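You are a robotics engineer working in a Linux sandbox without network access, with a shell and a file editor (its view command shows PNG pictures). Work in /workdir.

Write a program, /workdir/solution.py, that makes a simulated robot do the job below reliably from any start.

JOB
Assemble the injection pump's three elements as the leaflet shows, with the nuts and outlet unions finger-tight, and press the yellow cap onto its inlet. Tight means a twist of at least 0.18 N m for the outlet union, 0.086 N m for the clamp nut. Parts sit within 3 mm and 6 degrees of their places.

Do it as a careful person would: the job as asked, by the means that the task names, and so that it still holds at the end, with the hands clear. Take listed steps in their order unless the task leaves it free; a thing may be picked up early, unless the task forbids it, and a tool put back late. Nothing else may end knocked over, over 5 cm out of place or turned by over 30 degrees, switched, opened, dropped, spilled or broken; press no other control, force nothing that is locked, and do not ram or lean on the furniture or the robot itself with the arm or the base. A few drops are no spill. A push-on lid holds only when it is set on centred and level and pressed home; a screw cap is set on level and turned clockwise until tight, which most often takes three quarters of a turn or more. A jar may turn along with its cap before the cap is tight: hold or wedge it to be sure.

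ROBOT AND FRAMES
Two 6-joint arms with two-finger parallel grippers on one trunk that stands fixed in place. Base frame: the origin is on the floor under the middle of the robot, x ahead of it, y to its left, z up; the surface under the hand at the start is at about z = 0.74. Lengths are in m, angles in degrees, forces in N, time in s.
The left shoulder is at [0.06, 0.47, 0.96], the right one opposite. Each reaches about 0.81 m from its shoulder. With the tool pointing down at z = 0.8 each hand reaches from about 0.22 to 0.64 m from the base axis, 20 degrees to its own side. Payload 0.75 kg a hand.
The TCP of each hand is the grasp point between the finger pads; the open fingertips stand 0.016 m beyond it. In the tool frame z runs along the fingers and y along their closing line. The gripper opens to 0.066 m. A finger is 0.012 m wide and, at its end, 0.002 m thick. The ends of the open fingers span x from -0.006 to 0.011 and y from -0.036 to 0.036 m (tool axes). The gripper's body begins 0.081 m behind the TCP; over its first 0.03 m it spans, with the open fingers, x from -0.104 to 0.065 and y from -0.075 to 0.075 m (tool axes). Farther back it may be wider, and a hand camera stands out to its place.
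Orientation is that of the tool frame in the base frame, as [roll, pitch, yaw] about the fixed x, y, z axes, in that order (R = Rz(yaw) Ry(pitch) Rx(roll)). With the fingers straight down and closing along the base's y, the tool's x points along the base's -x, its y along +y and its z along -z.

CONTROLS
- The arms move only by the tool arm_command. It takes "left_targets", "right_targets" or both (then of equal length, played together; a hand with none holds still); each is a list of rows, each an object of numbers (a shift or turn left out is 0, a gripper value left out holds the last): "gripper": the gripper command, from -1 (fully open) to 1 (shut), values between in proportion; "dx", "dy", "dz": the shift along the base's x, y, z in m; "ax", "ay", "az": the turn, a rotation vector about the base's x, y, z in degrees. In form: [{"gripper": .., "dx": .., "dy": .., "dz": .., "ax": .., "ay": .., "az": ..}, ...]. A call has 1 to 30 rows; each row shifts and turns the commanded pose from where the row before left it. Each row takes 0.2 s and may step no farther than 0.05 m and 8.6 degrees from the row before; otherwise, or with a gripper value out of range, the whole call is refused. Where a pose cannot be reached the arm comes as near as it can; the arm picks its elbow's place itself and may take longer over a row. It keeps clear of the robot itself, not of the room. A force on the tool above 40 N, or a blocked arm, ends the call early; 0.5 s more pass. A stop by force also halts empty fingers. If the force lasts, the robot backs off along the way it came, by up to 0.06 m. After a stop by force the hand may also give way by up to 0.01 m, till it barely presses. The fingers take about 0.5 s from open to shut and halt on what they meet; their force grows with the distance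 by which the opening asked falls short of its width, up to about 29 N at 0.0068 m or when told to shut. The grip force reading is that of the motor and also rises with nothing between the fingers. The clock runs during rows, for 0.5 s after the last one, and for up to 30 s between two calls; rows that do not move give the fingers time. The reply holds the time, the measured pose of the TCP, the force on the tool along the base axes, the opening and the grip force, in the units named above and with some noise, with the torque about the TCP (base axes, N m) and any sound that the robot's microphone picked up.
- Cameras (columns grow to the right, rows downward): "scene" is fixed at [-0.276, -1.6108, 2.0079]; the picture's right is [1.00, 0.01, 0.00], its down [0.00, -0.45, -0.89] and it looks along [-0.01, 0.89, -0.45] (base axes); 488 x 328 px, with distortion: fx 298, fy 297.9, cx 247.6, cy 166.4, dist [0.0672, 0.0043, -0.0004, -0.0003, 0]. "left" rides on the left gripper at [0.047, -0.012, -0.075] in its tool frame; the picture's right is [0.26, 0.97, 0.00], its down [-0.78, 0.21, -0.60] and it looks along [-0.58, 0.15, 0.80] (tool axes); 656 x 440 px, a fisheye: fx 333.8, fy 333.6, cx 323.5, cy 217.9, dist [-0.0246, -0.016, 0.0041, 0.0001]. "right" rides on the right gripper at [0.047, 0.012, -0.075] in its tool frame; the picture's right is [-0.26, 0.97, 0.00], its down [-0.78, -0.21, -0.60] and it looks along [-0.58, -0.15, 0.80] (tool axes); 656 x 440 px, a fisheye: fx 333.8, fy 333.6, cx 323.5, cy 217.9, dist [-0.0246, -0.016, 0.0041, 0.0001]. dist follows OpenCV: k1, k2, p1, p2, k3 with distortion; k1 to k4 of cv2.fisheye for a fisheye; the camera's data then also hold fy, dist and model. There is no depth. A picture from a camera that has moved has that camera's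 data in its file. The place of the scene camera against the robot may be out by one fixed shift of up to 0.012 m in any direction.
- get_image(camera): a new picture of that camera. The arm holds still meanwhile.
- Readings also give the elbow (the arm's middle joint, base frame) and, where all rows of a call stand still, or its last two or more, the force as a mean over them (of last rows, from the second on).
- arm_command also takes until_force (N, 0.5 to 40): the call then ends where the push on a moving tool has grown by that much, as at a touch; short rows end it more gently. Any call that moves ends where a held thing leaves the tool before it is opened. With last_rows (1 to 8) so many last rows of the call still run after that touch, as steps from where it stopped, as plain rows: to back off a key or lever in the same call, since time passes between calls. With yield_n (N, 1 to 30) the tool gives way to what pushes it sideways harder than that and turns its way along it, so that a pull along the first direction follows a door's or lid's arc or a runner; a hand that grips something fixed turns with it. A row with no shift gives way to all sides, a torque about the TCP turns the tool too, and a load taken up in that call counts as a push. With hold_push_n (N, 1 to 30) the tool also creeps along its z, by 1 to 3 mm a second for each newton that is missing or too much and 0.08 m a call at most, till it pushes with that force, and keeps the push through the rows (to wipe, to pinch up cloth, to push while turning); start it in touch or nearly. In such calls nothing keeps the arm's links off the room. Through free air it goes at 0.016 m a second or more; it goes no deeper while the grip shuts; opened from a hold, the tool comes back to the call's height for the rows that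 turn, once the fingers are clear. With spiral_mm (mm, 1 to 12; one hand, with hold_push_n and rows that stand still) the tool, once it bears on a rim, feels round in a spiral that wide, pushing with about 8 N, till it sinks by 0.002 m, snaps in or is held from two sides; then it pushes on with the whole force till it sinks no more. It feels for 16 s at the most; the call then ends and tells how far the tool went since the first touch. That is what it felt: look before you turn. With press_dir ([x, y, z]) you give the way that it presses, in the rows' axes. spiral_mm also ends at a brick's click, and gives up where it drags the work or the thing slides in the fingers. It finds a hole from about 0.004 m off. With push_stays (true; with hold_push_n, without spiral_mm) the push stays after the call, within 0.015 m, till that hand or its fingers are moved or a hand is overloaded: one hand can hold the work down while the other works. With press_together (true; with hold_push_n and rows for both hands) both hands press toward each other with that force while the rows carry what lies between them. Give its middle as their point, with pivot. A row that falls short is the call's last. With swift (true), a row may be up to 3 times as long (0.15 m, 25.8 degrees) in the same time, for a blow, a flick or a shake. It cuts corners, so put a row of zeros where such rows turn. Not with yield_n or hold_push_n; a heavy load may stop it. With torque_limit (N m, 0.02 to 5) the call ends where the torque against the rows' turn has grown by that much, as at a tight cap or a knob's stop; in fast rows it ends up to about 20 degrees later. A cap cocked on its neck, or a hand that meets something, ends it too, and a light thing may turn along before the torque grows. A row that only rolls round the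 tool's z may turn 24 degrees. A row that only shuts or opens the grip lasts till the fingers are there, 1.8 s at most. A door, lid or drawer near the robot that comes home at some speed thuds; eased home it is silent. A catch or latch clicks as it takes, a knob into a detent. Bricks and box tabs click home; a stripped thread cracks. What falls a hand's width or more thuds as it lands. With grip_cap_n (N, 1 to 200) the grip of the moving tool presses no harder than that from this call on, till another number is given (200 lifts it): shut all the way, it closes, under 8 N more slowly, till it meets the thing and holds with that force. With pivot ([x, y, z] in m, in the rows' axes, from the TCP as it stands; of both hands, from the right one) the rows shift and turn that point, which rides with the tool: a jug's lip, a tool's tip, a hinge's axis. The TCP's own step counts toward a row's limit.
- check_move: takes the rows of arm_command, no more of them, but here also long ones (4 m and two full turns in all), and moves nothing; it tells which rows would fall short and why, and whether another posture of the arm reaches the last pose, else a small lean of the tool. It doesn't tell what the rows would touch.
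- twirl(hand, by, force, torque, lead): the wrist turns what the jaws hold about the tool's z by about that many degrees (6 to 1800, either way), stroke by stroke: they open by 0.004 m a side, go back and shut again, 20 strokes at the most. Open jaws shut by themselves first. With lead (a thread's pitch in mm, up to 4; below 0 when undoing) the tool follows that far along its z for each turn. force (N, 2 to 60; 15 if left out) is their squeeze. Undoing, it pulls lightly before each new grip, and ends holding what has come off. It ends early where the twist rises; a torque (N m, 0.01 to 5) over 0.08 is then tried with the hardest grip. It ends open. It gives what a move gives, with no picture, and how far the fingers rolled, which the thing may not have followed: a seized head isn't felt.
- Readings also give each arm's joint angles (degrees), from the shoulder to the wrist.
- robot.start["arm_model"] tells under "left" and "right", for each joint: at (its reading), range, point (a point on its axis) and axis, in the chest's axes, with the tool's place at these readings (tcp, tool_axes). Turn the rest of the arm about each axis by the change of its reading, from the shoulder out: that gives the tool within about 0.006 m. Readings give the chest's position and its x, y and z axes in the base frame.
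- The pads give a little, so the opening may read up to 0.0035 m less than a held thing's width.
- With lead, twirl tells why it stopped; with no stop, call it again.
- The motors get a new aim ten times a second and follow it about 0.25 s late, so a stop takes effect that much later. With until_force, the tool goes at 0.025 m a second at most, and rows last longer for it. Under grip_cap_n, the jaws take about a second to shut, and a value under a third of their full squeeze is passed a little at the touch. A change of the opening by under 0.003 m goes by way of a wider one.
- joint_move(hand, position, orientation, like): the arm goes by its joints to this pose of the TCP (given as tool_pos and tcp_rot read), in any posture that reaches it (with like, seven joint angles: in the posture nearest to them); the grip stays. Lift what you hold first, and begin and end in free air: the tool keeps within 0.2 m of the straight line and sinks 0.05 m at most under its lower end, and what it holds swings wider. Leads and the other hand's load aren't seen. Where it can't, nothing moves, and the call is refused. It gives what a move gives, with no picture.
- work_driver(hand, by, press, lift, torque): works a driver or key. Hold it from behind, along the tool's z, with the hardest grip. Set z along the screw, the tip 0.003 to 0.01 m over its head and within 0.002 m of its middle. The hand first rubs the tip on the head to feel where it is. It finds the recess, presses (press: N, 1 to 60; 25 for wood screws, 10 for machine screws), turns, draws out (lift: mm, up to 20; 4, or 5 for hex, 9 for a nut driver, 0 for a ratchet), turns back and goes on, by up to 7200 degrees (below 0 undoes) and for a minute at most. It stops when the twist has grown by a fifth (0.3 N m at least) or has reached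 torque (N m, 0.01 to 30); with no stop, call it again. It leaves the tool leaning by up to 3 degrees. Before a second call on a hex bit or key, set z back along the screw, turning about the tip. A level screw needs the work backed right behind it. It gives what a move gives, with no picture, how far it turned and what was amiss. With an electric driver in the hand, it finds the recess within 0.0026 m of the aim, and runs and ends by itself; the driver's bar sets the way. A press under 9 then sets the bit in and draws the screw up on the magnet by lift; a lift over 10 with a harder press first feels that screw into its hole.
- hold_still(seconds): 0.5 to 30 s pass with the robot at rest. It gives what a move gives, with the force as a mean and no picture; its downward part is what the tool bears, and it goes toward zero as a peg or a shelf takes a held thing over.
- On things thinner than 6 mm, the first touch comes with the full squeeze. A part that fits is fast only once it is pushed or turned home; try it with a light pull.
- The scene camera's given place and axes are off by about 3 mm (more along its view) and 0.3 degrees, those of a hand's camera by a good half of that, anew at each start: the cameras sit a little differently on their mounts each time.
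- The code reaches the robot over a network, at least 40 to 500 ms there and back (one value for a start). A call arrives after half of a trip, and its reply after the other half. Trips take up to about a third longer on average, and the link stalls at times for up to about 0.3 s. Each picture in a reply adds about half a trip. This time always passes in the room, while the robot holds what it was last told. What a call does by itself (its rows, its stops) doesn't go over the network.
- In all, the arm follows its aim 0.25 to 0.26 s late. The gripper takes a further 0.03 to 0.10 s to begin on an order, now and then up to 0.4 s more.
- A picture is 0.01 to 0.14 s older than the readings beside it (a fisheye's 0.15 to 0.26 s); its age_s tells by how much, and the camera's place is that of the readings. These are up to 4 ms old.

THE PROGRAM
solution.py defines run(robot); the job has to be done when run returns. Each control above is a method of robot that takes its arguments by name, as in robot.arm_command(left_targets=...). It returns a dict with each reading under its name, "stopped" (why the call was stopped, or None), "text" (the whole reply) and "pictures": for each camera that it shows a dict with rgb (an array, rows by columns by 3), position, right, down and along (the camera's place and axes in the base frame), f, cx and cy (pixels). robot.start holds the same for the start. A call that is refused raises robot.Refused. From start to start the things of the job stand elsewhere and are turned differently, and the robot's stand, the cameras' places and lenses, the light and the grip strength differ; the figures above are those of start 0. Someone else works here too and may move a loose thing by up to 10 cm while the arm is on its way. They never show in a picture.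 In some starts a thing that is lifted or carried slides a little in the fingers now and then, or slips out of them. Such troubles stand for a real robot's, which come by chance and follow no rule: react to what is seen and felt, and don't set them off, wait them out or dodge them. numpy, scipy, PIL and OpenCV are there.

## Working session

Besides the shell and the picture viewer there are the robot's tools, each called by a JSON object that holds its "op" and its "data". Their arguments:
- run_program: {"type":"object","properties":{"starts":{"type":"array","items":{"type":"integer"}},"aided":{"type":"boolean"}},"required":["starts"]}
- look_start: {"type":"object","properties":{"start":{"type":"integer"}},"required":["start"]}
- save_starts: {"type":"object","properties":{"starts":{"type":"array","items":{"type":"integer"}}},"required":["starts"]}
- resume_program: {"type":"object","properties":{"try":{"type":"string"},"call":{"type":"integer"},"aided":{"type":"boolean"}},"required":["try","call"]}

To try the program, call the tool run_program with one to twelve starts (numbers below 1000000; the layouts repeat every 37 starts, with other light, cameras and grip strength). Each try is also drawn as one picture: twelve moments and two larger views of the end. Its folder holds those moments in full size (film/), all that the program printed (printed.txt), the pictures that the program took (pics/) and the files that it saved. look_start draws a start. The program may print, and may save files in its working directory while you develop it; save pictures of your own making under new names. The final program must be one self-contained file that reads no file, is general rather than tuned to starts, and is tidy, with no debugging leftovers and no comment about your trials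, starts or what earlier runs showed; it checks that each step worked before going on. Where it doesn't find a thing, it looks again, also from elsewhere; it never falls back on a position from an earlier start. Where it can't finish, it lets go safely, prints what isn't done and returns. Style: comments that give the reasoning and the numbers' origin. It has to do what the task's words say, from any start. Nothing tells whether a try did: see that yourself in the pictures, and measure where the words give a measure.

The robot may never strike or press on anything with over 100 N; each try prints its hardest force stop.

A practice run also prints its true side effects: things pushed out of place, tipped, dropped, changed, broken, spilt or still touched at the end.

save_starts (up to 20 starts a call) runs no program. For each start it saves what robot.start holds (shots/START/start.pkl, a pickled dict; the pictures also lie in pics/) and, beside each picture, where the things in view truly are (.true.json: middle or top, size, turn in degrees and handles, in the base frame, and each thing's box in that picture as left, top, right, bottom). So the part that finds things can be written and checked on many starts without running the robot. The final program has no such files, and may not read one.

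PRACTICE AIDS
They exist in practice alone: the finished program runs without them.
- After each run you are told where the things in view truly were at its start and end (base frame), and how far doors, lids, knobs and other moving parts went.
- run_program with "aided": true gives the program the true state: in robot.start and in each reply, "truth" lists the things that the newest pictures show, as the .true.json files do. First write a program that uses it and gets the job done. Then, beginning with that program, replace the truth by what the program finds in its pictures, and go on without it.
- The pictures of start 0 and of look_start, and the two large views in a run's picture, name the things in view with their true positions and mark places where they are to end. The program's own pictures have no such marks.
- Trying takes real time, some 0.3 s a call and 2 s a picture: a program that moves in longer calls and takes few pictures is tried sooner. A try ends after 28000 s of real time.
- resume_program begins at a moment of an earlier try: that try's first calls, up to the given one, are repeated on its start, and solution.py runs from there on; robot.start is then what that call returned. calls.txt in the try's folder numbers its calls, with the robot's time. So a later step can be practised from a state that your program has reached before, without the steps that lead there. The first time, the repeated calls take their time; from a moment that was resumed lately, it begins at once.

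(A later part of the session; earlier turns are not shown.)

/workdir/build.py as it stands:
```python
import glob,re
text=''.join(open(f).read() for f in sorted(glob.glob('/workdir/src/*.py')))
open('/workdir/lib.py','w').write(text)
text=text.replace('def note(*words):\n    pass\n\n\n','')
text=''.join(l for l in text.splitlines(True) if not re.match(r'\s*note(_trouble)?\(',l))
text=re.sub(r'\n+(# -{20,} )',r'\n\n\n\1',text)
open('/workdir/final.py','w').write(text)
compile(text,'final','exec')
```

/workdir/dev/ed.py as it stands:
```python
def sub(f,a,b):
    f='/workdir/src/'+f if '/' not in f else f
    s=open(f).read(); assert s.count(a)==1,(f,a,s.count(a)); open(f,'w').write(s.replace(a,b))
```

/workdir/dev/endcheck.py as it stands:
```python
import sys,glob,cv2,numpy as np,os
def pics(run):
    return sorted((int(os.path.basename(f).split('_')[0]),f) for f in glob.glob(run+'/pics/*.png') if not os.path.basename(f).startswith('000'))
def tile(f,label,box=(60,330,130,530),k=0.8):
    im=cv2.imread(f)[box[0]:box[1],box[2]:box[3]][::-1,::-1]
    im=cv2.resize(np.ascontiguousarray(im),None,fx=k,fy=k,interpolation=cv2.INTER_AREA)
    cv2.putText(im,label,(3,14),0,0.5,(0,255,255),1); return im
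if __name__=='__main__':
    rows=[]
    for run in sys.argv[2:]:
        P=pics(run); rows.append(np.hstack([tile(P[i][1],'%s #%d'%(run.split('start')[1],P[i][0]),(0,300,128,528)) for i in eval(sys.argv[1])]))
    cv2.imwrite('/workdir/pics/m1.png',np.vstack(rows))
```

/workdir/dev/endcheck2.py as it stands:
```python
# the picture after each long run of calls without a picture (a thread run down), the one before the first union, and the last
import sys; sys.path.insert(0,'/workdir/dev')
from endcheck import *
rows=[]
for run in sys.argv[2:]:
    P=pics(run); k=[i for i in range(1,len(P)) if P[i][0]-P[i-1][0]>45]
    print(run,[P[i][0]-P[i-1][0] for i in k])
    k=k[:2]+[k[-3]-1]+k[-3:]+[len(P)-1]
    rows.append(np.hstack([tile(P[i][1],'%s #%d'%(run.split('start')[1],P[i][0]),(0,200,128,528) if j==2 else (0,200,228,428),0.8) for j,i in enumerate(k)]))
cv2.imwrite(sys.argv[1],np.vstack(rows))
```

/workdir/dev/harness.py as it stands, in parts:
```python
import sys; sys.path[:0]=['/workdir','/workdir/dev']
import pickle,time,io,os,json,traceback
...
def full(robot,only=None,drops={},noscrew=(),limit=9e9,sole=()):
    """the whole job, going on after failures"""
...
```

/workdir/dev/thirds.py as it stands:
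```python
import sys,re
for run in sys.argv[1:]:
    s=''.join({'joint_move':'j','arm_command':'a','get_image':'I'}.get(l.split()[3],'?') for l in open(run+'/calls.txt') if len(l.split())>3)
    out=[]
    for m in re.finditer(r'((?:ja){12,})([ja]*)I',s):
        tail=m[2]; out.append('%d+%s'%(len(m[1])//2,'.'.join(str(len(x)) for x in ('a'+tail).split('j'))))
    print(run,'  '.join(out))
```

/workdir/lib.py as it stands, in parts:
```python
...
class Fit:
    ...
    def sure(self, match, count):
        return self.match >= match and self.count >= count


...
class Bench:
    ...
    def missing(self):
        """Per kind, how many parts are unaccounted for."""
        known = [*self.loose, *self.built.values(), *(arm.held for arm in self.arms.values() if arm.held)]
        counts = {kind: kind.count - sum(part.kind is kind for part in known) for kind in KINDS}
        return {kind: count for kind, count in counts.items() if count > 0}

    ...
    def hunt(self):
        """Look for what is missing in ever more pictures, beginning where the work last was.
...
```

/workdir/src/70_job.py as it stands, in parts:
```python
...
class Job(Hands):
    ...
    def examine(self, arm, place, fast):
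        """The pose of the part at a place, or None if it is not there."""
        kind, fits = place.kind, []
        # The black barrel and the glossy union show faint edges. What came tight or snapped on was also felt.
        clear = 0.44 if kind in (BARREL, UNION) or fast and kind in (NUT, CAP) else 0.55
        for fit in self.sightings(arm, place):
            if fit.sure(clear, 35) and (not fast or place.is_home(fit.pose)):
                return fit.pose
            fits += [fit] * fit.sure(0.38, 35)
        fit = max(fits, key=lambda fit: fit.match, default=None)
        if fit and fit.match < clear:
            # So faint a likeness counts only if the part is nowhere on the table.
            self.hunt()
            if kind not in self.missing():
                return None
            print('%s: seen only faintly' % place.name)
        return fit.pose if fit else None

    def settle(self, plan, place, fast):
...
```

```bash
cd /workdir && grep -l "faintly" runs/*/printed.txt; python3 - <<'EOF'
import sys; sys.path[:0]=['/workdir/dev']
from ed import sub
sub('src/70_job.py','''        """The pose of the part at a place, or None if it is not there."""''','''        """The pose of the part at a place, or None if no picture shows it there clearly."""''')
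sub('src/70_job.py','''            fits += [fit] * fit.sure(0.38, 35)
        fit = max(fits, key=lambda fit: fit.match, default=None)
        if fit and fit.match < clear:
            # So faint a likeness counts only if the part is nowhere on the table.
            self.hunt()
            if kind not in self.missing():
                return None
            print('%s: seen only faintly' % place.name)
        return fit.pose if fit else None
''','''            fits += [fit] * fit.sure(clear, 35)
        return max(fits, key=lambda fit: fit.match).pose if fits else None
''')
EOF
python3 build.py; python3 - <<'EOF'
import glob,re,collections
# how many views did each check take, and how clear was the last one
C=collections.Counter()
for f in sorted(glob.glob('/workdir/runs/04[2-8]_*/notes.txt')+glob.glob('/workdir/runs/05[01]_*/notes.txt')):
    run=[];name=''
    for l in open(f):
        if ' locate ' in l: run.append(tuple(l.split(']')[1].split()[:2]))
        elif ' pump ' not in l:
            if run:
                C[len(run)]+=1
                if len(run)>1: print(f[14:25],name,run,l.strip()[:60])
            run=[]
            if '-----' in l: name=l.split('-----')[1].strip()
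print(C)
EOF
cat > solution.py <<'EOF'
import sys; sys.path[:0]=['/workdir','/workdir/dev']
from harness import *
def run(robot):
    full(robot,only=(0,1,2,6,7,8,9,10,11),limit=420)
EOF
```

```text
runs/052_start34/printed.txt
042_start16 clamp nut at y = -90 mm [('0.46', '130'), ('0.52', '94'), ('0.55', '93')] 332 TROUBLE lib.Trouble: the clamp nut is not in its place [
042_start16 clamp nut at y = -90 mm [('0.00', '0'), ('0.53', '95'), ('0.55', '92')] 492 ~ -0.16 13.10 -0.0500 0.38 0.00 T-
042_start16 clamp nut at y = -90 mm [('0.43', '125'), ('0.50', '93'), ('0.54', '91')] 504 TROUBLE lib.Trouble: the clamp nut is not in its place [
042_start16 clamp nut at y = -90 mm [('0.00', '0'), ('0.50', '94'), ('0.55', '91')] 587 TROUBLE lib.Trouble: the clamp nut is not in its place [
042_start16 clamp nut at y = -90 mm [('0.00', '0'), ('0.52', '94'), ('0.54', '92')] 709 TROUBLE lib.Trouble: the clamp nut is not in its place [
043_start43 delivery valve at y = 0 mm [('0.53', '60'), ('0.63', '40')] 591 == ck p10 call 591 t 1273.70 wall 1330
043_start47 delivery valve at y = -50 mm [('0.42', '63'), ('0.48', '41'), ('0.62', '40')] 565 == ck p09 call 565 t 1109.90 wall 1249
043_start47 delivery valve at y = 0 mm [('0.44', '61'), ('0.42', '40'), ('0.59', '40')] 593 == ck p10 call 593 t 1158.10 wall 1298
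043_start47 delivery valve at y = 50 mm [('0.47', '61'), ('0.52', '40'), ('0.66', '40')] 626 == ck p11 call 626 t 1209.70 wall 1341
043_start48 delivery spring at y = 50 mm [('0.27', '79'), ('0.43', '53'), ('0.31', '53')] 649   candidate delivery spring 0.44 0.31 [629.5 230.3 745.0
043_start49 delivery valve at y = -50 mm [('0.48', '48'), ('0.70', '30'), ('0.63', '40')] 529 == ck p09 call 529 t 1245.90 wall 1221
043_start49 delivery valve at y = 0 mm [('0.48', '61'), ('0.60', '40')] 559 == ck p10 call 559 t 1306.60 wall 1266
043_start49 delivery valve at y = 50 mm [('0.54', '61'), ('0.58', '40')] 586 == ck p11 call 586 t 1361.20 wall 1307
043_start50 outlet union at y = 0 mm [('0.57', '217'), ('0.61', '152')] 765 == ck p15 call 765 t 1437.40 wall 1730
043_start54 delivery spring at y = 50 mm [('0.39', '88'), ('0.45', '54'), ('0.44', '53')] 616   candidate delivery spring 0.99 0.00 [708.2 140.1 745.0
047_start14 dust cap [('0.00', '0'), ('0.34', '57'), ('0.39', '57')] 449   candidate dust cap 0.85 0.10 [376.5 21.3 748.0] 175.09
047_start4/ delivery valve at y = 0 mm [('0.53', '56'), ('0.51', '40'), ('0.67', '38')] 215 == ck p10 call 215 t 393.70 wall 373
Counter({1: 762, 3: 13, 2: 4})
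```

{"op": "run_program", "data": {"starts": [34,78], "aided": true}}

```text
start 34: the program ran to its end; ended at 632 s after 324 calls; force stops 0; side effects: none; picture: runs/054_start34/film.png
truly, at the start (base frame, m): flanged barrel middle [0.65, 0.363, 0.776], turned -90.0 degrees; valve seat middle [0.459, 0.31, 0.751], turned -80.0 degrees; delivery valve middle [0.495, 0.353, 0.759], turned -90.0 degrees; delivery spring middle [0.495, -0.192, 0.755], turned -90.0 degrees; flanged barrel middle [0.65, 0.305, 0.776], turned -90.0 degrees; valve seat middle [0.505, 0.197, 0.751], turned -100.0 degrees; delivery valve middle [0.495, 0.295, 0.759], turned -90.0 degrees; delivery spring middle [0.487, -0.232, 0.755], turned -84.0 degrees; flanged barrel middle [0.65, 0.247, 0.776], turned -90.0 degrees; valve seat middle [0.579, 0.261, 0.751], turned -62.0 degrees; delivery valve middle [0.495, 0.237, 0.759], turned -90.0 degrees; delivery spring middle [0.502, -0.316, 0.755], turned -83.0 degrees; clamp plate middle [0.65, -0.28, 0.759], turned -90.0 degrees; outlet union middle [0.591, -0.186, 0.769], turned -79.0 degrees; outlet union middle [0.595, -0.281, 0.769], turned -87.0 degrees; outlet union middle [0.561, -0.33, 0.769], turned -97.0 degrees
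truly, at the end (base frame, m): flanged barrel middle [0.565, -0.02, 0.858], turned -90.0 degrees; valve seat middle [0.565, -0.02, 0.885], turned -75.0 degrees; delivery valve middle [0.565, 0.08, 0.896], turned -163.0 degrees; delivery spring middle [0.495, -0.192, 0.755], turned -90.0 degrees; flanged barrel middle [0.565, 0.03, 0.858], turned -90.0 degrees; valve seat middle [0.566, 0.08, 0.885], turned -60.0 degrees; delivery valve middle [0.566, -0.02, 0.896], turned -69.0 degrees; delivery spring middle [0.487, -0.232, 0.755], turned -84.0 degrees; flanged barrel middle [0.565, 0.08, 0.858], turned -90.0 degrees; valve seat middle [0.565, 0.031, 0.885], turned -113.0 degrees; delivery valve middle [0.565, 0.031, 0.896], turned -51.0 degrees; delivery spring middle [0.502, -0.316, 0.755], turned -83.0 degrees; clamp plate middle [0.65, -0.28, 0.759], turned -90.0 degrees; outlet union middle [0.591, -0.186, 0.769], turned -79.0 degrees; outlet union middle [0.595, -0.281, 0.769], turned -87.0 degrees; outlet union middle [0.561, -0.33, 0.769], turned -97.0 degrees
valve seat at y = -50 mm: the valve seat is no longer where it was
built 9
wall 399 (robot 362) cpu 37 calls 324 pics 64 MB 289

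start 78: the program ran to its end; ended at 576 s after 339 calls; force stops 0; side effects: none; picture: runs/054_start78/film.png
truly, at the start (base frame, m): flanged barrel middle [0.65, 0.363, 0.776], turned -90.0 degrees; valve seat middle [0.552, 0.343, 0.751], turned -76.0 degrees; delivery valve middle [0.495, 0.353, 0.759], turned -90.0 degrees; delivery spring middle [0.504, -0.183, 0.755], turned -93.0 degrees; flanged barrel middle [0.65, 0.305, 0.776], turned -90.0 degrees; valve seat middle [0.455, 0.253, 0.751], turned -83.0 degrees; delivery valve middle [0.495, 0.295, 0.759], turned -90.0 degrees; delivery spring middle [0.488, -0.221, 0.755], turned -95.0 degrees; flanged barrel middle [0.65, 0.247, 0.776], turned -90.0 degrees; valve seat middle [0.54, 0.225, 0.751], turned -79.0 degrees; delivery valve middle [0.495, 0.237, 0.759], turned -90.0 degrees; delivery spring middle [0.488, -0.258, 0.755], turned -95.0 degrees; clamp plate middle [0.65, -0.28, 0.759], turned -90.0 degrees; outlet union middle [0.585, -0.217, 0.769], turned -91.0 degrees; outlet union middle [0.585, -0.265, 0.769], turned -106.0 degrees; outlet union middle [0.547, -0.33, 0.769], turned -103.0 degrees
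truly, at the end (base frame, m): flanged barrel middle [0.565, -0.02, 0.858], turned -90.0 degrees; valve seat middle [0.564, 0.03, 0.885], turned -64.0 degrees; delivery valve middle [0.565, 0.08, 0.896], turned -71.0 degrees; delivery spring middle [0.504, -0.183, 0.755], turned -93.0 degrees; flanged barrel middle [0.565, 0.03, 0.858], turned -90.0 degrees; valve seat middle [0.564, -0.02, 0.885], turned -60.0 degrees; delivery valve middle [0.564, 0.03, 0.896], turned -150.0 degrees; delivery spring middle [0.488, -0.221, 0.755], turned -95.0 degrees; flanged barrel middle [0.565, 0.08, 0.858], turned -90.0 degrees; valve seat middle [0.565, 0.08, 0.885], turned -78.0 degrees; delivery valve middle [0.564, -0.02, 0.896], turned -71.0 degrees; delivery spring middle [0.488, -0.258, 0.755], turned -95.0 degrees; clamp plate middle [0.65, -0.28, 0.759], turned -90.0 degrees; outlet union middle [0.585, -0.217, 0.769], turned -91.0 degrees; outlet union middle [0.585, -0.265, 0.769], turned -106.0 degrees; outlet union middle [0.547, -0.33, 0.769], turned -103.0 degrees
valve seat at y = 0 mm: the valve seat slipped out
built 9
wall 370 (robot 331) cpu 41 calls 339 pics 65 MB 293
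```

```bash
cd /workdir && cp old/final_r2.py solution.py; for r in runs/054_*; do echo $r; sed -n '/----- delivery valve/,$p' $r/notes.txt | grep -E "fetch|closed|TROUBLE|locate| at |rubbed|in hand" | cut -c1-120; done
```

```text
runs/054_start34
243 ----- delivery valve at y = -50 mm
243 fetch left delivery valve 5.11 40.00 -40.12 0.0061 0.08
250 closed 10.60 [-0.5 0.2 0.9 -0.2 -0.3 -0.6]
253 in hand [0.8 -1.7 0.5 -0.7 -0.4 0.0] 0.62 130 T[2.8 -0.9 -0.1] y-90 t0 z-79
258 in hand [0.4 -0.1 -0.1 0.2 0.0 0.2] 0.53 128 T[0.4 -1.8 -1.1] y-70 t1 z36
263   at 4.00 [2.4 -2.4 14.6 -0.7 -1.1]
265   rubbed [-0.4 -1.1 5.6 -0.3 -0.2]
266   at 1.00 [0.2 -1.4 3.9 -0.4 -0.3]
271 locate [-0.2 0.2 -0.2 0.4 0.1 0.0] 0.60 61 T[0.7 -0.6 0.0] y-69 t0 z19
271 ----- delivery valve at y = 0 mm
271 fetch left delivery valve 6.44 30.00 -40.12 0.0066 0.08
277 closed 10.40 [-0.9 1.4 0.1 0.4 0.3 -0.1]
280 in hand [0.6 -1.8 -0.5 -1.8 -0.9 -0.1] 0.59 120 T[2.4 -0.2 -0.4] y-81 t0 z-79
285 in hand [0.0 0.0 0.0 0.2 0.1 -0.2] 0.47 120 T[0.4 -0.9 -1.5] y-51 t1 z37
290   at 4.00 [-1.4 1.0 2.1 0.4 0.6]
291   at 1.00 [-1.5 1.2 2.1 0.2 0.4]
296 locate [0.2 0.4 -0.1 -0.6 -0.1 0.1] 0.56 55 T[-0.9 -0.2 0.8] y-51 t0 z19
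296 ----- delivery valve at y = 50 mm
296 fetch left delivery valve 7.73 20.00 -40.12 0.0060 0.08
303 closed 10.50 [-0.1 0.3 1.3 -0.4 0.2 0.1]
306 in hand [1.4 0.9 -0.1 0.8 -0.1 0.1] 0.68 118 T[3.9 1.7 0.2] y-93 t0 z-77
311 in hand [0.5 -0.3 -0.6 -0.2 -0.8 0.0] 0.57 118 T[0.1 -1.5 -0.9] y-164 t1 z39
315   at 4.00 [-0.3 -1.0 4.3 0.0 0.1]
316   at 1.00 [-0.3 -1.1 2.1 -0.2 0.0]
321 locate [0.2 0.1 0.1 -0.2 0.5 0.0] 0.56 57 T[-0.6 -1.1 1.9] y-163 t0 z19
runs/054_start78
262 ----- delivery valve at y = -50 mm
262 fetch left delivery valve 4.88 45.00 -40.64 0.0033 0.0071
271 closed 10.60 [0.9 -0.3 1.8 0.0 -0.9 0.2]
274 in hand [0.3 -0.2 0.3 -0.3 -0.8 0.1] 0.56 132 T[1.3 0.3 -0.3] y-90 t1 z-77
279 in hand [0.4 -0.1 -0.2 0.2 -0.3 0.0] 0.59 132 T[-0.7 -0.3 -0.2] y-71 t0 z43
282   at 4.00 [0.4 0.2 5.0 -0.1 -0.1]
283   at 1.00 [0.3 1.0 1.1 0.0 -0.1]
288 locate [-0.5 -0.1 -0.4 -0.3 -1.2 -0.1] 0.75 62 T[-1.1 0.2 0.3] y-71 t0 z19
288 ----- delivery valve at y = 0 mm
288 fetch left delivery valve 6.16 30.00 -40.64 0.0069 0.0071
295 closed 10.40 [-0.3 0.0 0.4 -0.4 0.1 0.3]
298 in hand [0.1 0.1 0.1 0.3 -0.6 0.0] 0.73 124 T[1.4 -0.1 -0.2] y-90 t0 z-78
303 in hand [-0.2 0.2 0.0 0.5 0.8 0.0] 0.66 124 T[-0.9 -0.6 -0.4] y-150 t1 z39
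306   at 4.00 [0.4 0.0 4.6 0.0 0.1]
307   at 1.00 [0.7 0.0 1.8 -0.1 0.0]
312 locate [-0.2 0.1 -0.1 -0.3 -0.5 0.0] 0.68 61 T[0.2 -1.2 1.0] y-150 t0 z19
312 ----- delivery valve at y = 50 mm
312 fetch left delivery valve 7.29 25.00 -40.64 0.0045 0.0071
319 closed 10.90 [-0.1 1.2 0.9 0.0 -0.1 -0.3]
322 in hand [0.3 -0.9 0.2 -1.7 0.1 0.0] 0.71 119 T[2.5 0.1 -0.6] y-91 t2 z-78
327 in hand [-0.1 -0.1 0.1 -0.5 -0.1 0.0] 0.68 120 T[0.0 -0.4 0.1] y-71 t0 z44
330   at 4.00 [1.3 -0.9 7.9 -0.2 -0.4]
331   at 1.00 [1.0 -0.7 3.0 -0.3 -0.3]
336 locate [-0.2 -0.1 0.3 -0.1 -0.4 0.0] 0.70 62 T[0.4 -0.4 -0.2] y-71 t0 z19
```

```bash
cd /workdir && python3 build.py && cp final.py solution.py && cp final.py old/final_r3.py && awk 'length>120' final.py; diff old/final_r2.py solution.py; python3 -c "import runpy; print('run' in runpy.run_path('solution.py'))"
```

```text
658c658
<              holds=[(20.5, 12)], look=((-0.2, 0.55), (-0.4, 1)), falls=(79, 0), rest=6,
---
>              holds=[(19, 12)], look=((-0.2, 0.55), (-0.4, 1)), falls=(79, 0), rest=6,
1409c1409
<             return [old for old in parts if old.kind is part.kind and np.linalg.norm(old.middle - part.middle) < 8 * MM]
---
>             return sum(old.kind is part.kind and np.linalg.norm(old.middle - part.middle) < 8 * MM for old in parts)
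1416,1418c1416
<         # A refuted find says less against the same part lying another way.
<         refuted = sum(0.15 if old.pose[:3, 2] @ part.pose[:3, 2] > 0.7 else 0.06 for old in among(self.refuted))
<         return refuted + max(before - 0.2, 0) + unusual
---
>         return 0.15 * among(self.refuted) + max(before - 0.2, 0) + unusual
1914c1912
<           + [Place(VALVE, 0, y, 19, entry=14, stop=2) for y in ELEMENTS]
---
>           + [Place(VALVE, 0, y, 19, entry=14, stop=3) for y in ELEMENTS]
2044c2042
<         """The pose of the part at a place, or None if it is not there."""
---
>         """The pose of the part at a place, or None if no picture shows it there clearly."""
2051,2059c2049,2050
<             fits += [fit] * fit.sure(0.38, 35)
<         fit = max(fits, key=lambda fit: fit.match, default=None)
<         if fit and fit.match < clear:
<             # So faint a likeness counts only if the part is nowhere on the table.
<             self.hunt()
<             if kind not in self.missing():
<                 return None
<             print('%s: seen only faintly' % place.name)
<         return fit.pose if fit else None
---
>             fits += [fit] * fit.sure(clear, 35)
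>         return max(fits, key=lambda fit: fit.match).pose if fits else None
True
```

{"op": "run_program", "data": {"starts": [71,79,80,82,83,85]}}

```text
start 71: the program ran to its end; ended at 2589 s after 1407 calls; force stops 0; side effects: none; picture: runs/055_start71/film.png
truly, at the start (base frame, m): flanged barrel middle [0.65, 0.363, 0.776], turned -90.0 degrees; valve seat middle [0.459, 0.31, 0.751], turned -80.0 degrees; delivery valve middle [0.495, 0.353, 0.759], turned -90.0 degrees; delivery spring middle [0.495, -0.192, 0.755], turned -90.0 degrees; flanged barrel middle [0.65, 0.305, 0.776], turned -90.0 degrees; valve seat middle [0.505, 0.197, 0.751], turned -100.0 degrees; delivery valve middle [0.495, 0.295, 0.759], turned -90.0 degrees; delivery spring middle [0.487, -0.232, 0.755], turned -84.0 degrees; flanged barrel middle [0.65, 0.247, 0.776], turned -90.0 degrees; valve seat middle [0.579, 0.261, 0.751], turned -62.0 degrees; delivery valve middle [0.495, 0.237, 0.759], turned -90.0 degrees; delivery spring middle [0.502, -0.316, 0.755], turned -83.0 degrees; clamp plate middle [0.65, -0.28, 0.759], turned -90.0 degrees; outlet union middle [0.591, -0.186, 0.769], turned -79.0 degrees; outlet union middle [0.595, -0.281, 0.769], turned -87.0 degrees; outlet union middle [0.561, -0.33, 0.769], turned -97.0 degrees
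truly, at the end (base frame, m): flanged barrel middle [0.565, -0.02, 0.858], turned -90.0 degrees; flanged barrel middle [0.565, 0.03, 0.858], turned -90.0 degrees; flanged barrel middle [0.565, 0.08, 0.858], turned -91.0 degrees; clamp plate middle [0.565, 0.03, 0.873], turned -90.0 degrees; outlet union middle [0.565, -0.02, 0.909], turned -101.0 degrees; outlet union middle [0.565, 0.08, 0.909], turned 117.0 degrees; outlet union middle [0.565, 0.03, 0.909], turned -121.0 degrees; clamp nut middle [0.565, 0.12, 0.881], turned -49.0 degrees; dust cap middle [0.507, 0.102, 0.855], turned -167.0 degrees
delivery valve at y = -50 mm: the jaws did not close on the delivery valve as they should
delivery valve at y = -50 mm: the delivery valve slipped out
delivery valve at y = 0 mm: the jaws did not close on the delivery valve as they should
delivery valve at y = 0 mm: the jaws did not close on the delivery valve as they should
outlet union at y = -50 mm: the outlet union slipped out
outlet union at y = 50 mm: the outlet union sits badly in the jaws

start 79: the program ran to its end; ended at 2277 s after 1196 calls; force stops 0; side effects: none; picture: runs/055_start79/film.png
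truly, at the start (base frame, m): flanged barrel middle [0.65, 0.363, 0.776], turned -90.0 degrees; valve seat middle [0.457, 0.366, 0.751], turned -77.0 degrees; delivery valve middle [0.495, 0.353, 0.759], turned -90.0 degrees; delivery spring middle [0.487, -0.209, 0.755], turned -96.0 degrees; flanged barrel middle [0.65, 0.305, 0.776], turned -90.0 degrees; valve seat middle [0.574, 0.318, 0.751], turned -70.0 degrees; delivery valve middle [0.495, 0.295, 0.759], turned -90.0 degrees; delivery spring middle [0.497, -0.259, 0.755], turned -79.0 degrees; flanged barrel middle [0.65, 0.247, 0.776], turned -90.0 degrees; valve seat middle [0.555, 0.261, 0.751], turned -52.0 degrees; delivery valve middle [0.495, 0.237, 0.759], turned -90.0 degrees; delivery spring middle [0.503, -0.298, 0.755], turned -85.0 degrees; clamp plate middle [0.65, -0.28, 0.759], turned -90.0 degrees; outlet union middle [0.449, -0.099, 0.769], turned -94.0 degrees; outlet union middle [0.554, -0.223, 0.769], turned -122.0 degrees; outlet union middle [0.579, -0.319, 0.769], turned -94.0 degrees
truly, at the end (base frame, m): flanged barrel middle [0.565, 0.03, 0.858], turned -90.0 degrees; flanged barrel middle [0.565, 0.08, 0.858], turned -90.0 degrees; clamp plate middle [0.565, 0.029, 0.873], turned -90.0 degrees; outlet union middle [0.565, -0.02, 0.909], turned -162.0 degrees; outlet union middle [0.565, 0.08, 0.909], turned -123.0 degrees; outlet union middle [0.565, 0.03, 0.909], turned -128.0 degrees; clamp nut middle [0.565, 0.12, 0.881], turned 72.0 degrees; dust cap middle [0.507, 0.102, 0.855], turned -144.0 degrees
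clamp plate: the clamp plate slipped out
clamp plate: the clamp plate is no longer where it was
clamp nut at y = 90 mm: the jaws did not close on the clamp nut as they should
clamp nut at y = 90 mm: the clamp nut is no longer where it was

start 80: the program ran to its end; ended at 1959 s after 991 calls; force stops 0; side effects: none; picture: runs/055_start80/film.png
truly, at the start (base frame, m): flanged barrel middle [0.65, 0.363, 0.776], turned -90.0 degrees; valve seat middle [0.459, 0.301, 0.751], turned -68.0 degrees; delivery spring middle [0.5, -0.212, 0.755], turned -83.0 degrees; flanged barrel middle [0.65, 0.305, 0.776], turned -90.0 degrees; valve seat middle [0.466, 0.202, 0.751], turned -95.0 degrees; delivery valve middle [0.495, 0.295, 0.759], turned -90.0 degrees; delivery spring middle [0.498, -0.264, 0.755], turned -95.0 degrees; flanged barrel middle [0.65, 0.247, 0.776], turned -90.0 degrees; valve seat middle [0.649, 0.187, 0.751], turned -118.0 degrees; delivery valve middle [0.495, 0.237, 0.759], turned -90.0 degrees; delivery spring middle [0.495, -0.297, 0.755], turned -86.0 degrees; clamp plate middle [0.65, -0.28, 0.759], turned -90.0 degrees; outlet union middle [0.586, -0.185, 0.769], turned -74.0 degrees; outlet union middle [0.579, -0.258, 0.769], turned -84.0 degrees; outlet union middle [0.442, -0.356, 0.769], turned -116.0 degrees; clamp nut middle [0.392, -0.316, 0.746], turned -95.0 degrees
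truly, at the end (base frame, m): flanged barrel middle [0.565, 0.03, 0.858], turned -89.0 degrees; flanged barrel middle [0.565, 0.08, 0.858], turned -89.0 degrees; clamp plate middle [0.565, 0.029, 0.873], turned -90.0 degrees; outlet union middle [0.565, 0.08, 0.909], turned -63.0 degrees; outlet union middle [0.565, 0.03, 0.909], turned -123.0 degrees; clamp nut middle [0.565, 0.12, 0.881], turned -48.0 degrees; dust cap middle [0.507, 0.102, 0.855], turned -37.0 degrees

start 82: the program ran to its end; ended at 2385 s after 1045 calls; force stops 0; side effects: none; picture: runs/055_start82/film.png
truly, at the start (base frame, m): flanged barrel middle [0.65, 0.363, 0.776], turned -90.0 degrees; valve seat middle [0.455, 0.375, 0.751], turned -54.0 degrees; delivery spring middle [0.487, -0.197, 0.755], turned -85.0 degrees; flanged barrel middle [0.65, 0.305, 0.776], turned -90.0 degrees; valve seat middle [0.44, 0.306, 0.751], turned -63.0 degrees; delivery valve middle [0.495, 0.295, 0.759], turned -90.0 degrees; delivery spring middle [0.5, -0.226, 0.755], turned -82.0 degrees; flanged barrel middle [0.65, 0.247, 0.776], turned -90.0 degrees; valve seat middle [0.451, 0.145, 0.751], turned -90.0 degrees; delivery valve middle [0.495, 0.237, 0.759], turned -90.0 degrees; delivery spring middle [0.503, -0.299, 0.755], turned -88.0 degrees; clamp plate middle [0.65, -0.28, 0.759], turned -90.0 degrees; outlet union middle [0.594, -0.196, 0.769], turned -93.0 degrees; outlet union middle [0.451, -0.139, 0.769], turned -54.0 degrees; outlet union middle [0.584, -0.33, 0.769], turned -115.0 degrees; clamp nut middle [0.433, -0.311, 0.746], turned -111.0 degrees
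truly, at the end (base frame, m): flanged barrel middle [0.565, 0.03, 0.858], turned -89.0 degrees; flanged barrel middle [0.565, 0.08, 0.858], turned -91.0 degrees; clamp plate middle [0.565, 0.029, 0.873], turned -90.0 degrees; outlet union middle [0.565, 0.08, 0.909], turned -123.0 degrees; outlet union middle [0.565, 0.03, 0.909], turned -123.0 degrees; clamp nut middle [0.565, 0.12, 0.881], turned -36.0 degrees; dust cap middle [0.507, 0.102, 0.855], turned -114.0 degrees
valve seat at y = -50 mm: the jaws did not close on the valve seat as they should

start 83: the program ran to its end; ended at 2020 s after 1033 calls; force stops 0; side effects: none; picture: runs/055_start83/film.png
truly, at the start (base frame, m): flanged barrel middle [0.65, 0.363, 0.776], turned -90.0 degrees; valve seat middle [0.551, 0.346, 0.751], turned -89.0 degrees; delivery valve middle [0.495, 0.353, 0.759], turned -90.0 degrees; delivery spring middle [0.503, -0.197, 0.755], turned -97.0 degrees; flanged barrel middle [0.65, 0.305, 0.776], turned -90.0 degrees; valve seat middle [0.455, 0.242, 0.751], turned -85.0 degrees; delivery valve middle [0.495, 0.295, 0.759], turned -90.0 degrees; delivery spring middle [0.499, -0.258, 0.755], turned -91.0 degrees; flanged barrel middle [0.65, 0.247, 0.776], turned -90.0 degrees; valve seat middle [0.481, 0.2, 0.751], turned -59.0 degrees; delivery valve middle [0.495, 0.237, 0.759], turned -90.0 degrees; delivery spring middle [0.488, -0.294, 0.755], turned -97.0 degrees; clamp plate middle [0.65, -0.28, 0.759], turned -90.0 degrees; outlet union middle [0.558, -0.216, 0.769], turned -74.0 degrees; outlet union middle [0.544, -0.275, 0.769], turned -94.0 degrees; outlet union middle [0.539, -0.326, 0.769], turned -86.0 degrees
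truly, at the end (base frame, m): flanged barrel middle [0.565, 0.03, 0.858], turned -89.0 degrees; flanged barrel middle [0.565, 0.08, 0.858], turned -91.0 degrees; clamp plate middle [0.565, 0.03, 0.873], turned -90.0 degrees; outlet union middle [0.565, 0.08, 0.909], turned -122.0 degrees; outlet union middle [0.565, -0.02, 0.909], turned -42.0 degrees; outlet union middle [0.565, 0.03, 0.909], turned -123.0 degrees; dust cap middle [0.507, 0.102, 0.855], turned -105.0 degrees
outlet union at y = 50 mm: the outlet union slipped out

start 85: the program ran to its end; ended at 1896 s after 980 calls; force stops 0; side effects: none; picture: runs/055_start85/film.png
truly, at the start (base frame, m): flanged barrel middle [0.65, 0.363, 0.776], turned -90.0 degrees; valve seat middle [0.446, 0.301, 0.751], turned -65.0 degrees; delivery valve middle [0.495, 0.353, 0.759], turned -90.0 degrees; delivery spring middle [0.494, -0.206, 0.755], turned -88.0 degrees; flanged barrel middle [0.65, 0.305, 0.776], turned -90.0 degrees; valve seat middle [0.445, 0.187, 0.751], turned -110.0 degrees; delivery valve middle [0.495, 0.295, 0.759], turned -90.0 degrees; delivery spring middle [0.488, -0.269, 0.755], turned -97.0 degrees; flanged barrel middle [0.65, 0.247, 0.776], turned -90.0 degrees; valve seat middle [0.519, 0.197, 0.751], turned -83.0 degrees; delivery valve middle [0.495, 0.237, 0.759], turned -90.0 degrees; delivery spring middle [0.486, -0.301, 0.755], turned -90.0 degrees; clamp plate middle [0.65, -0.28, 0.759], turned -90.0 degrees; outlet union middle [0.581, -0.172, 0.769], turned -93.0 degrees; outlet union middle [0.587, -0.275, 0.769], turned -108.0 degrees; outlet union middle [0.586, -0.339, 0.769], turned -102.0 degrees
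truly, at the end (base frame, m): flanged barrel middle [0.565, 0.03, 0.858], turned -89.0 degrees; flanged barrel middle [0.565, 0.08, 0.858], turned -89.0 degrees; clamp plate middle [0.565, 0.03, 0.873], turned -90.0 degrees; outlet union middle [0.565, 0.08, 0.909], turned -119.0 degrees; outlet union middle [0.565, 0.03, 0.909], turned -109.0 degrees; clamp nut middle [0.565, 0.12, 0.881], turned -43.0 degrees; dust cap middle [0.507, 0.102, 0.855], turned -94.0 degrees
```

```bash
cd /workdir; cmp solution.py runs/055_start71/solution.py && echo same; timeout 30 python3 dev/thirds.py runs/055_*; timeout 40 python3 dev/endcheck2.py pics/m1.png runs/055_start{71,79,80,82,83,85}
```

```text
same
runs/055_start71 34+4.4.4.3.2.0  34+4.4.4.2.0  22+4.4.4.2.0  22+4.4.4.2.0  22+4.4.4.2.0
runs/055_start79 34+4.4.4.2.2.0  34+4.4.4.2.0  22+4.4.4.2.0  22+4.4.4.2.0  22+4.4.4.2.0
runs/055_start80 34+4.4.4.2.2.0  34+4.4.4.2.0  22+4.4.4.2.0  22+4.4.4.2.0  22+4.4.4.2.0
runs/055_start82 34+4.4.4.3.2.0  34+4.4.3.2.0  22+4.4.4.2.0  22+4.4.4.2.0  22+4.4.4.2.0
runs/055_start83 34+4.4.4.2.2.0  34+4.4.4.2.2.0  22+4.4.4.2.0  22+4.4.4.2.0  22+4.4.4.2.0
runs/055_start85 34+4.4.4.3.2.0  34+4.4.4.4.4.2.2.0  22+4.4.3.2.0  22+4.4.4.2.0  22+4.4.4.2.0
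runs/055_start71 [105, 98, 72, 72, 72]
runs/055_start79 [102, 97, 72, 72, 74]
runs/055_start80 [105, 99, 73, 72, 71]
runs/055_start82 [102, 96, 75, 73, 70]
runs/055_start83 [101, 102, 73, 75, 73]
runs/055_start85 [102, 108, 72, 70, 70]
```

View /workdir/pics/m1.png

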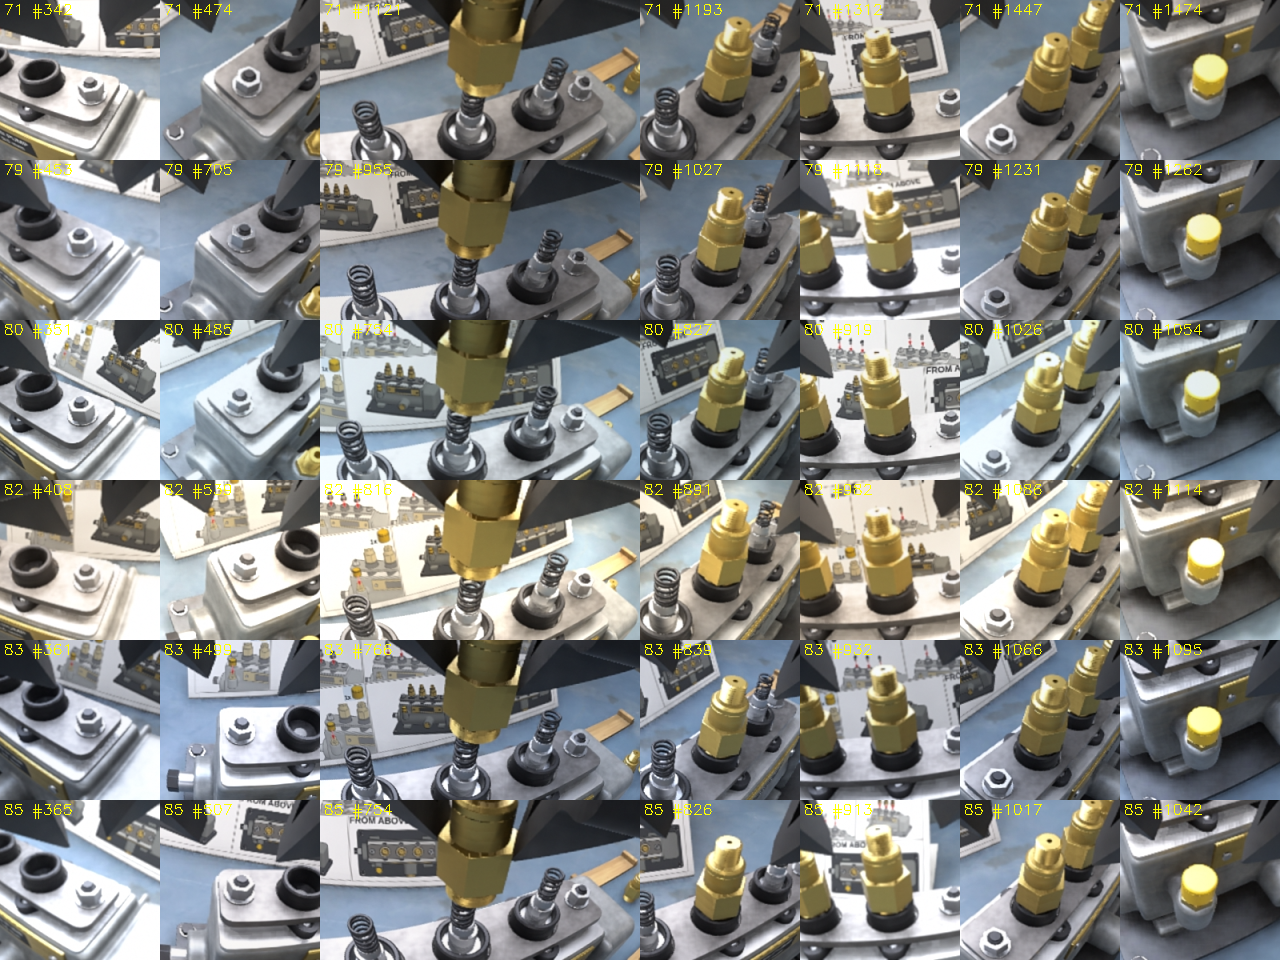

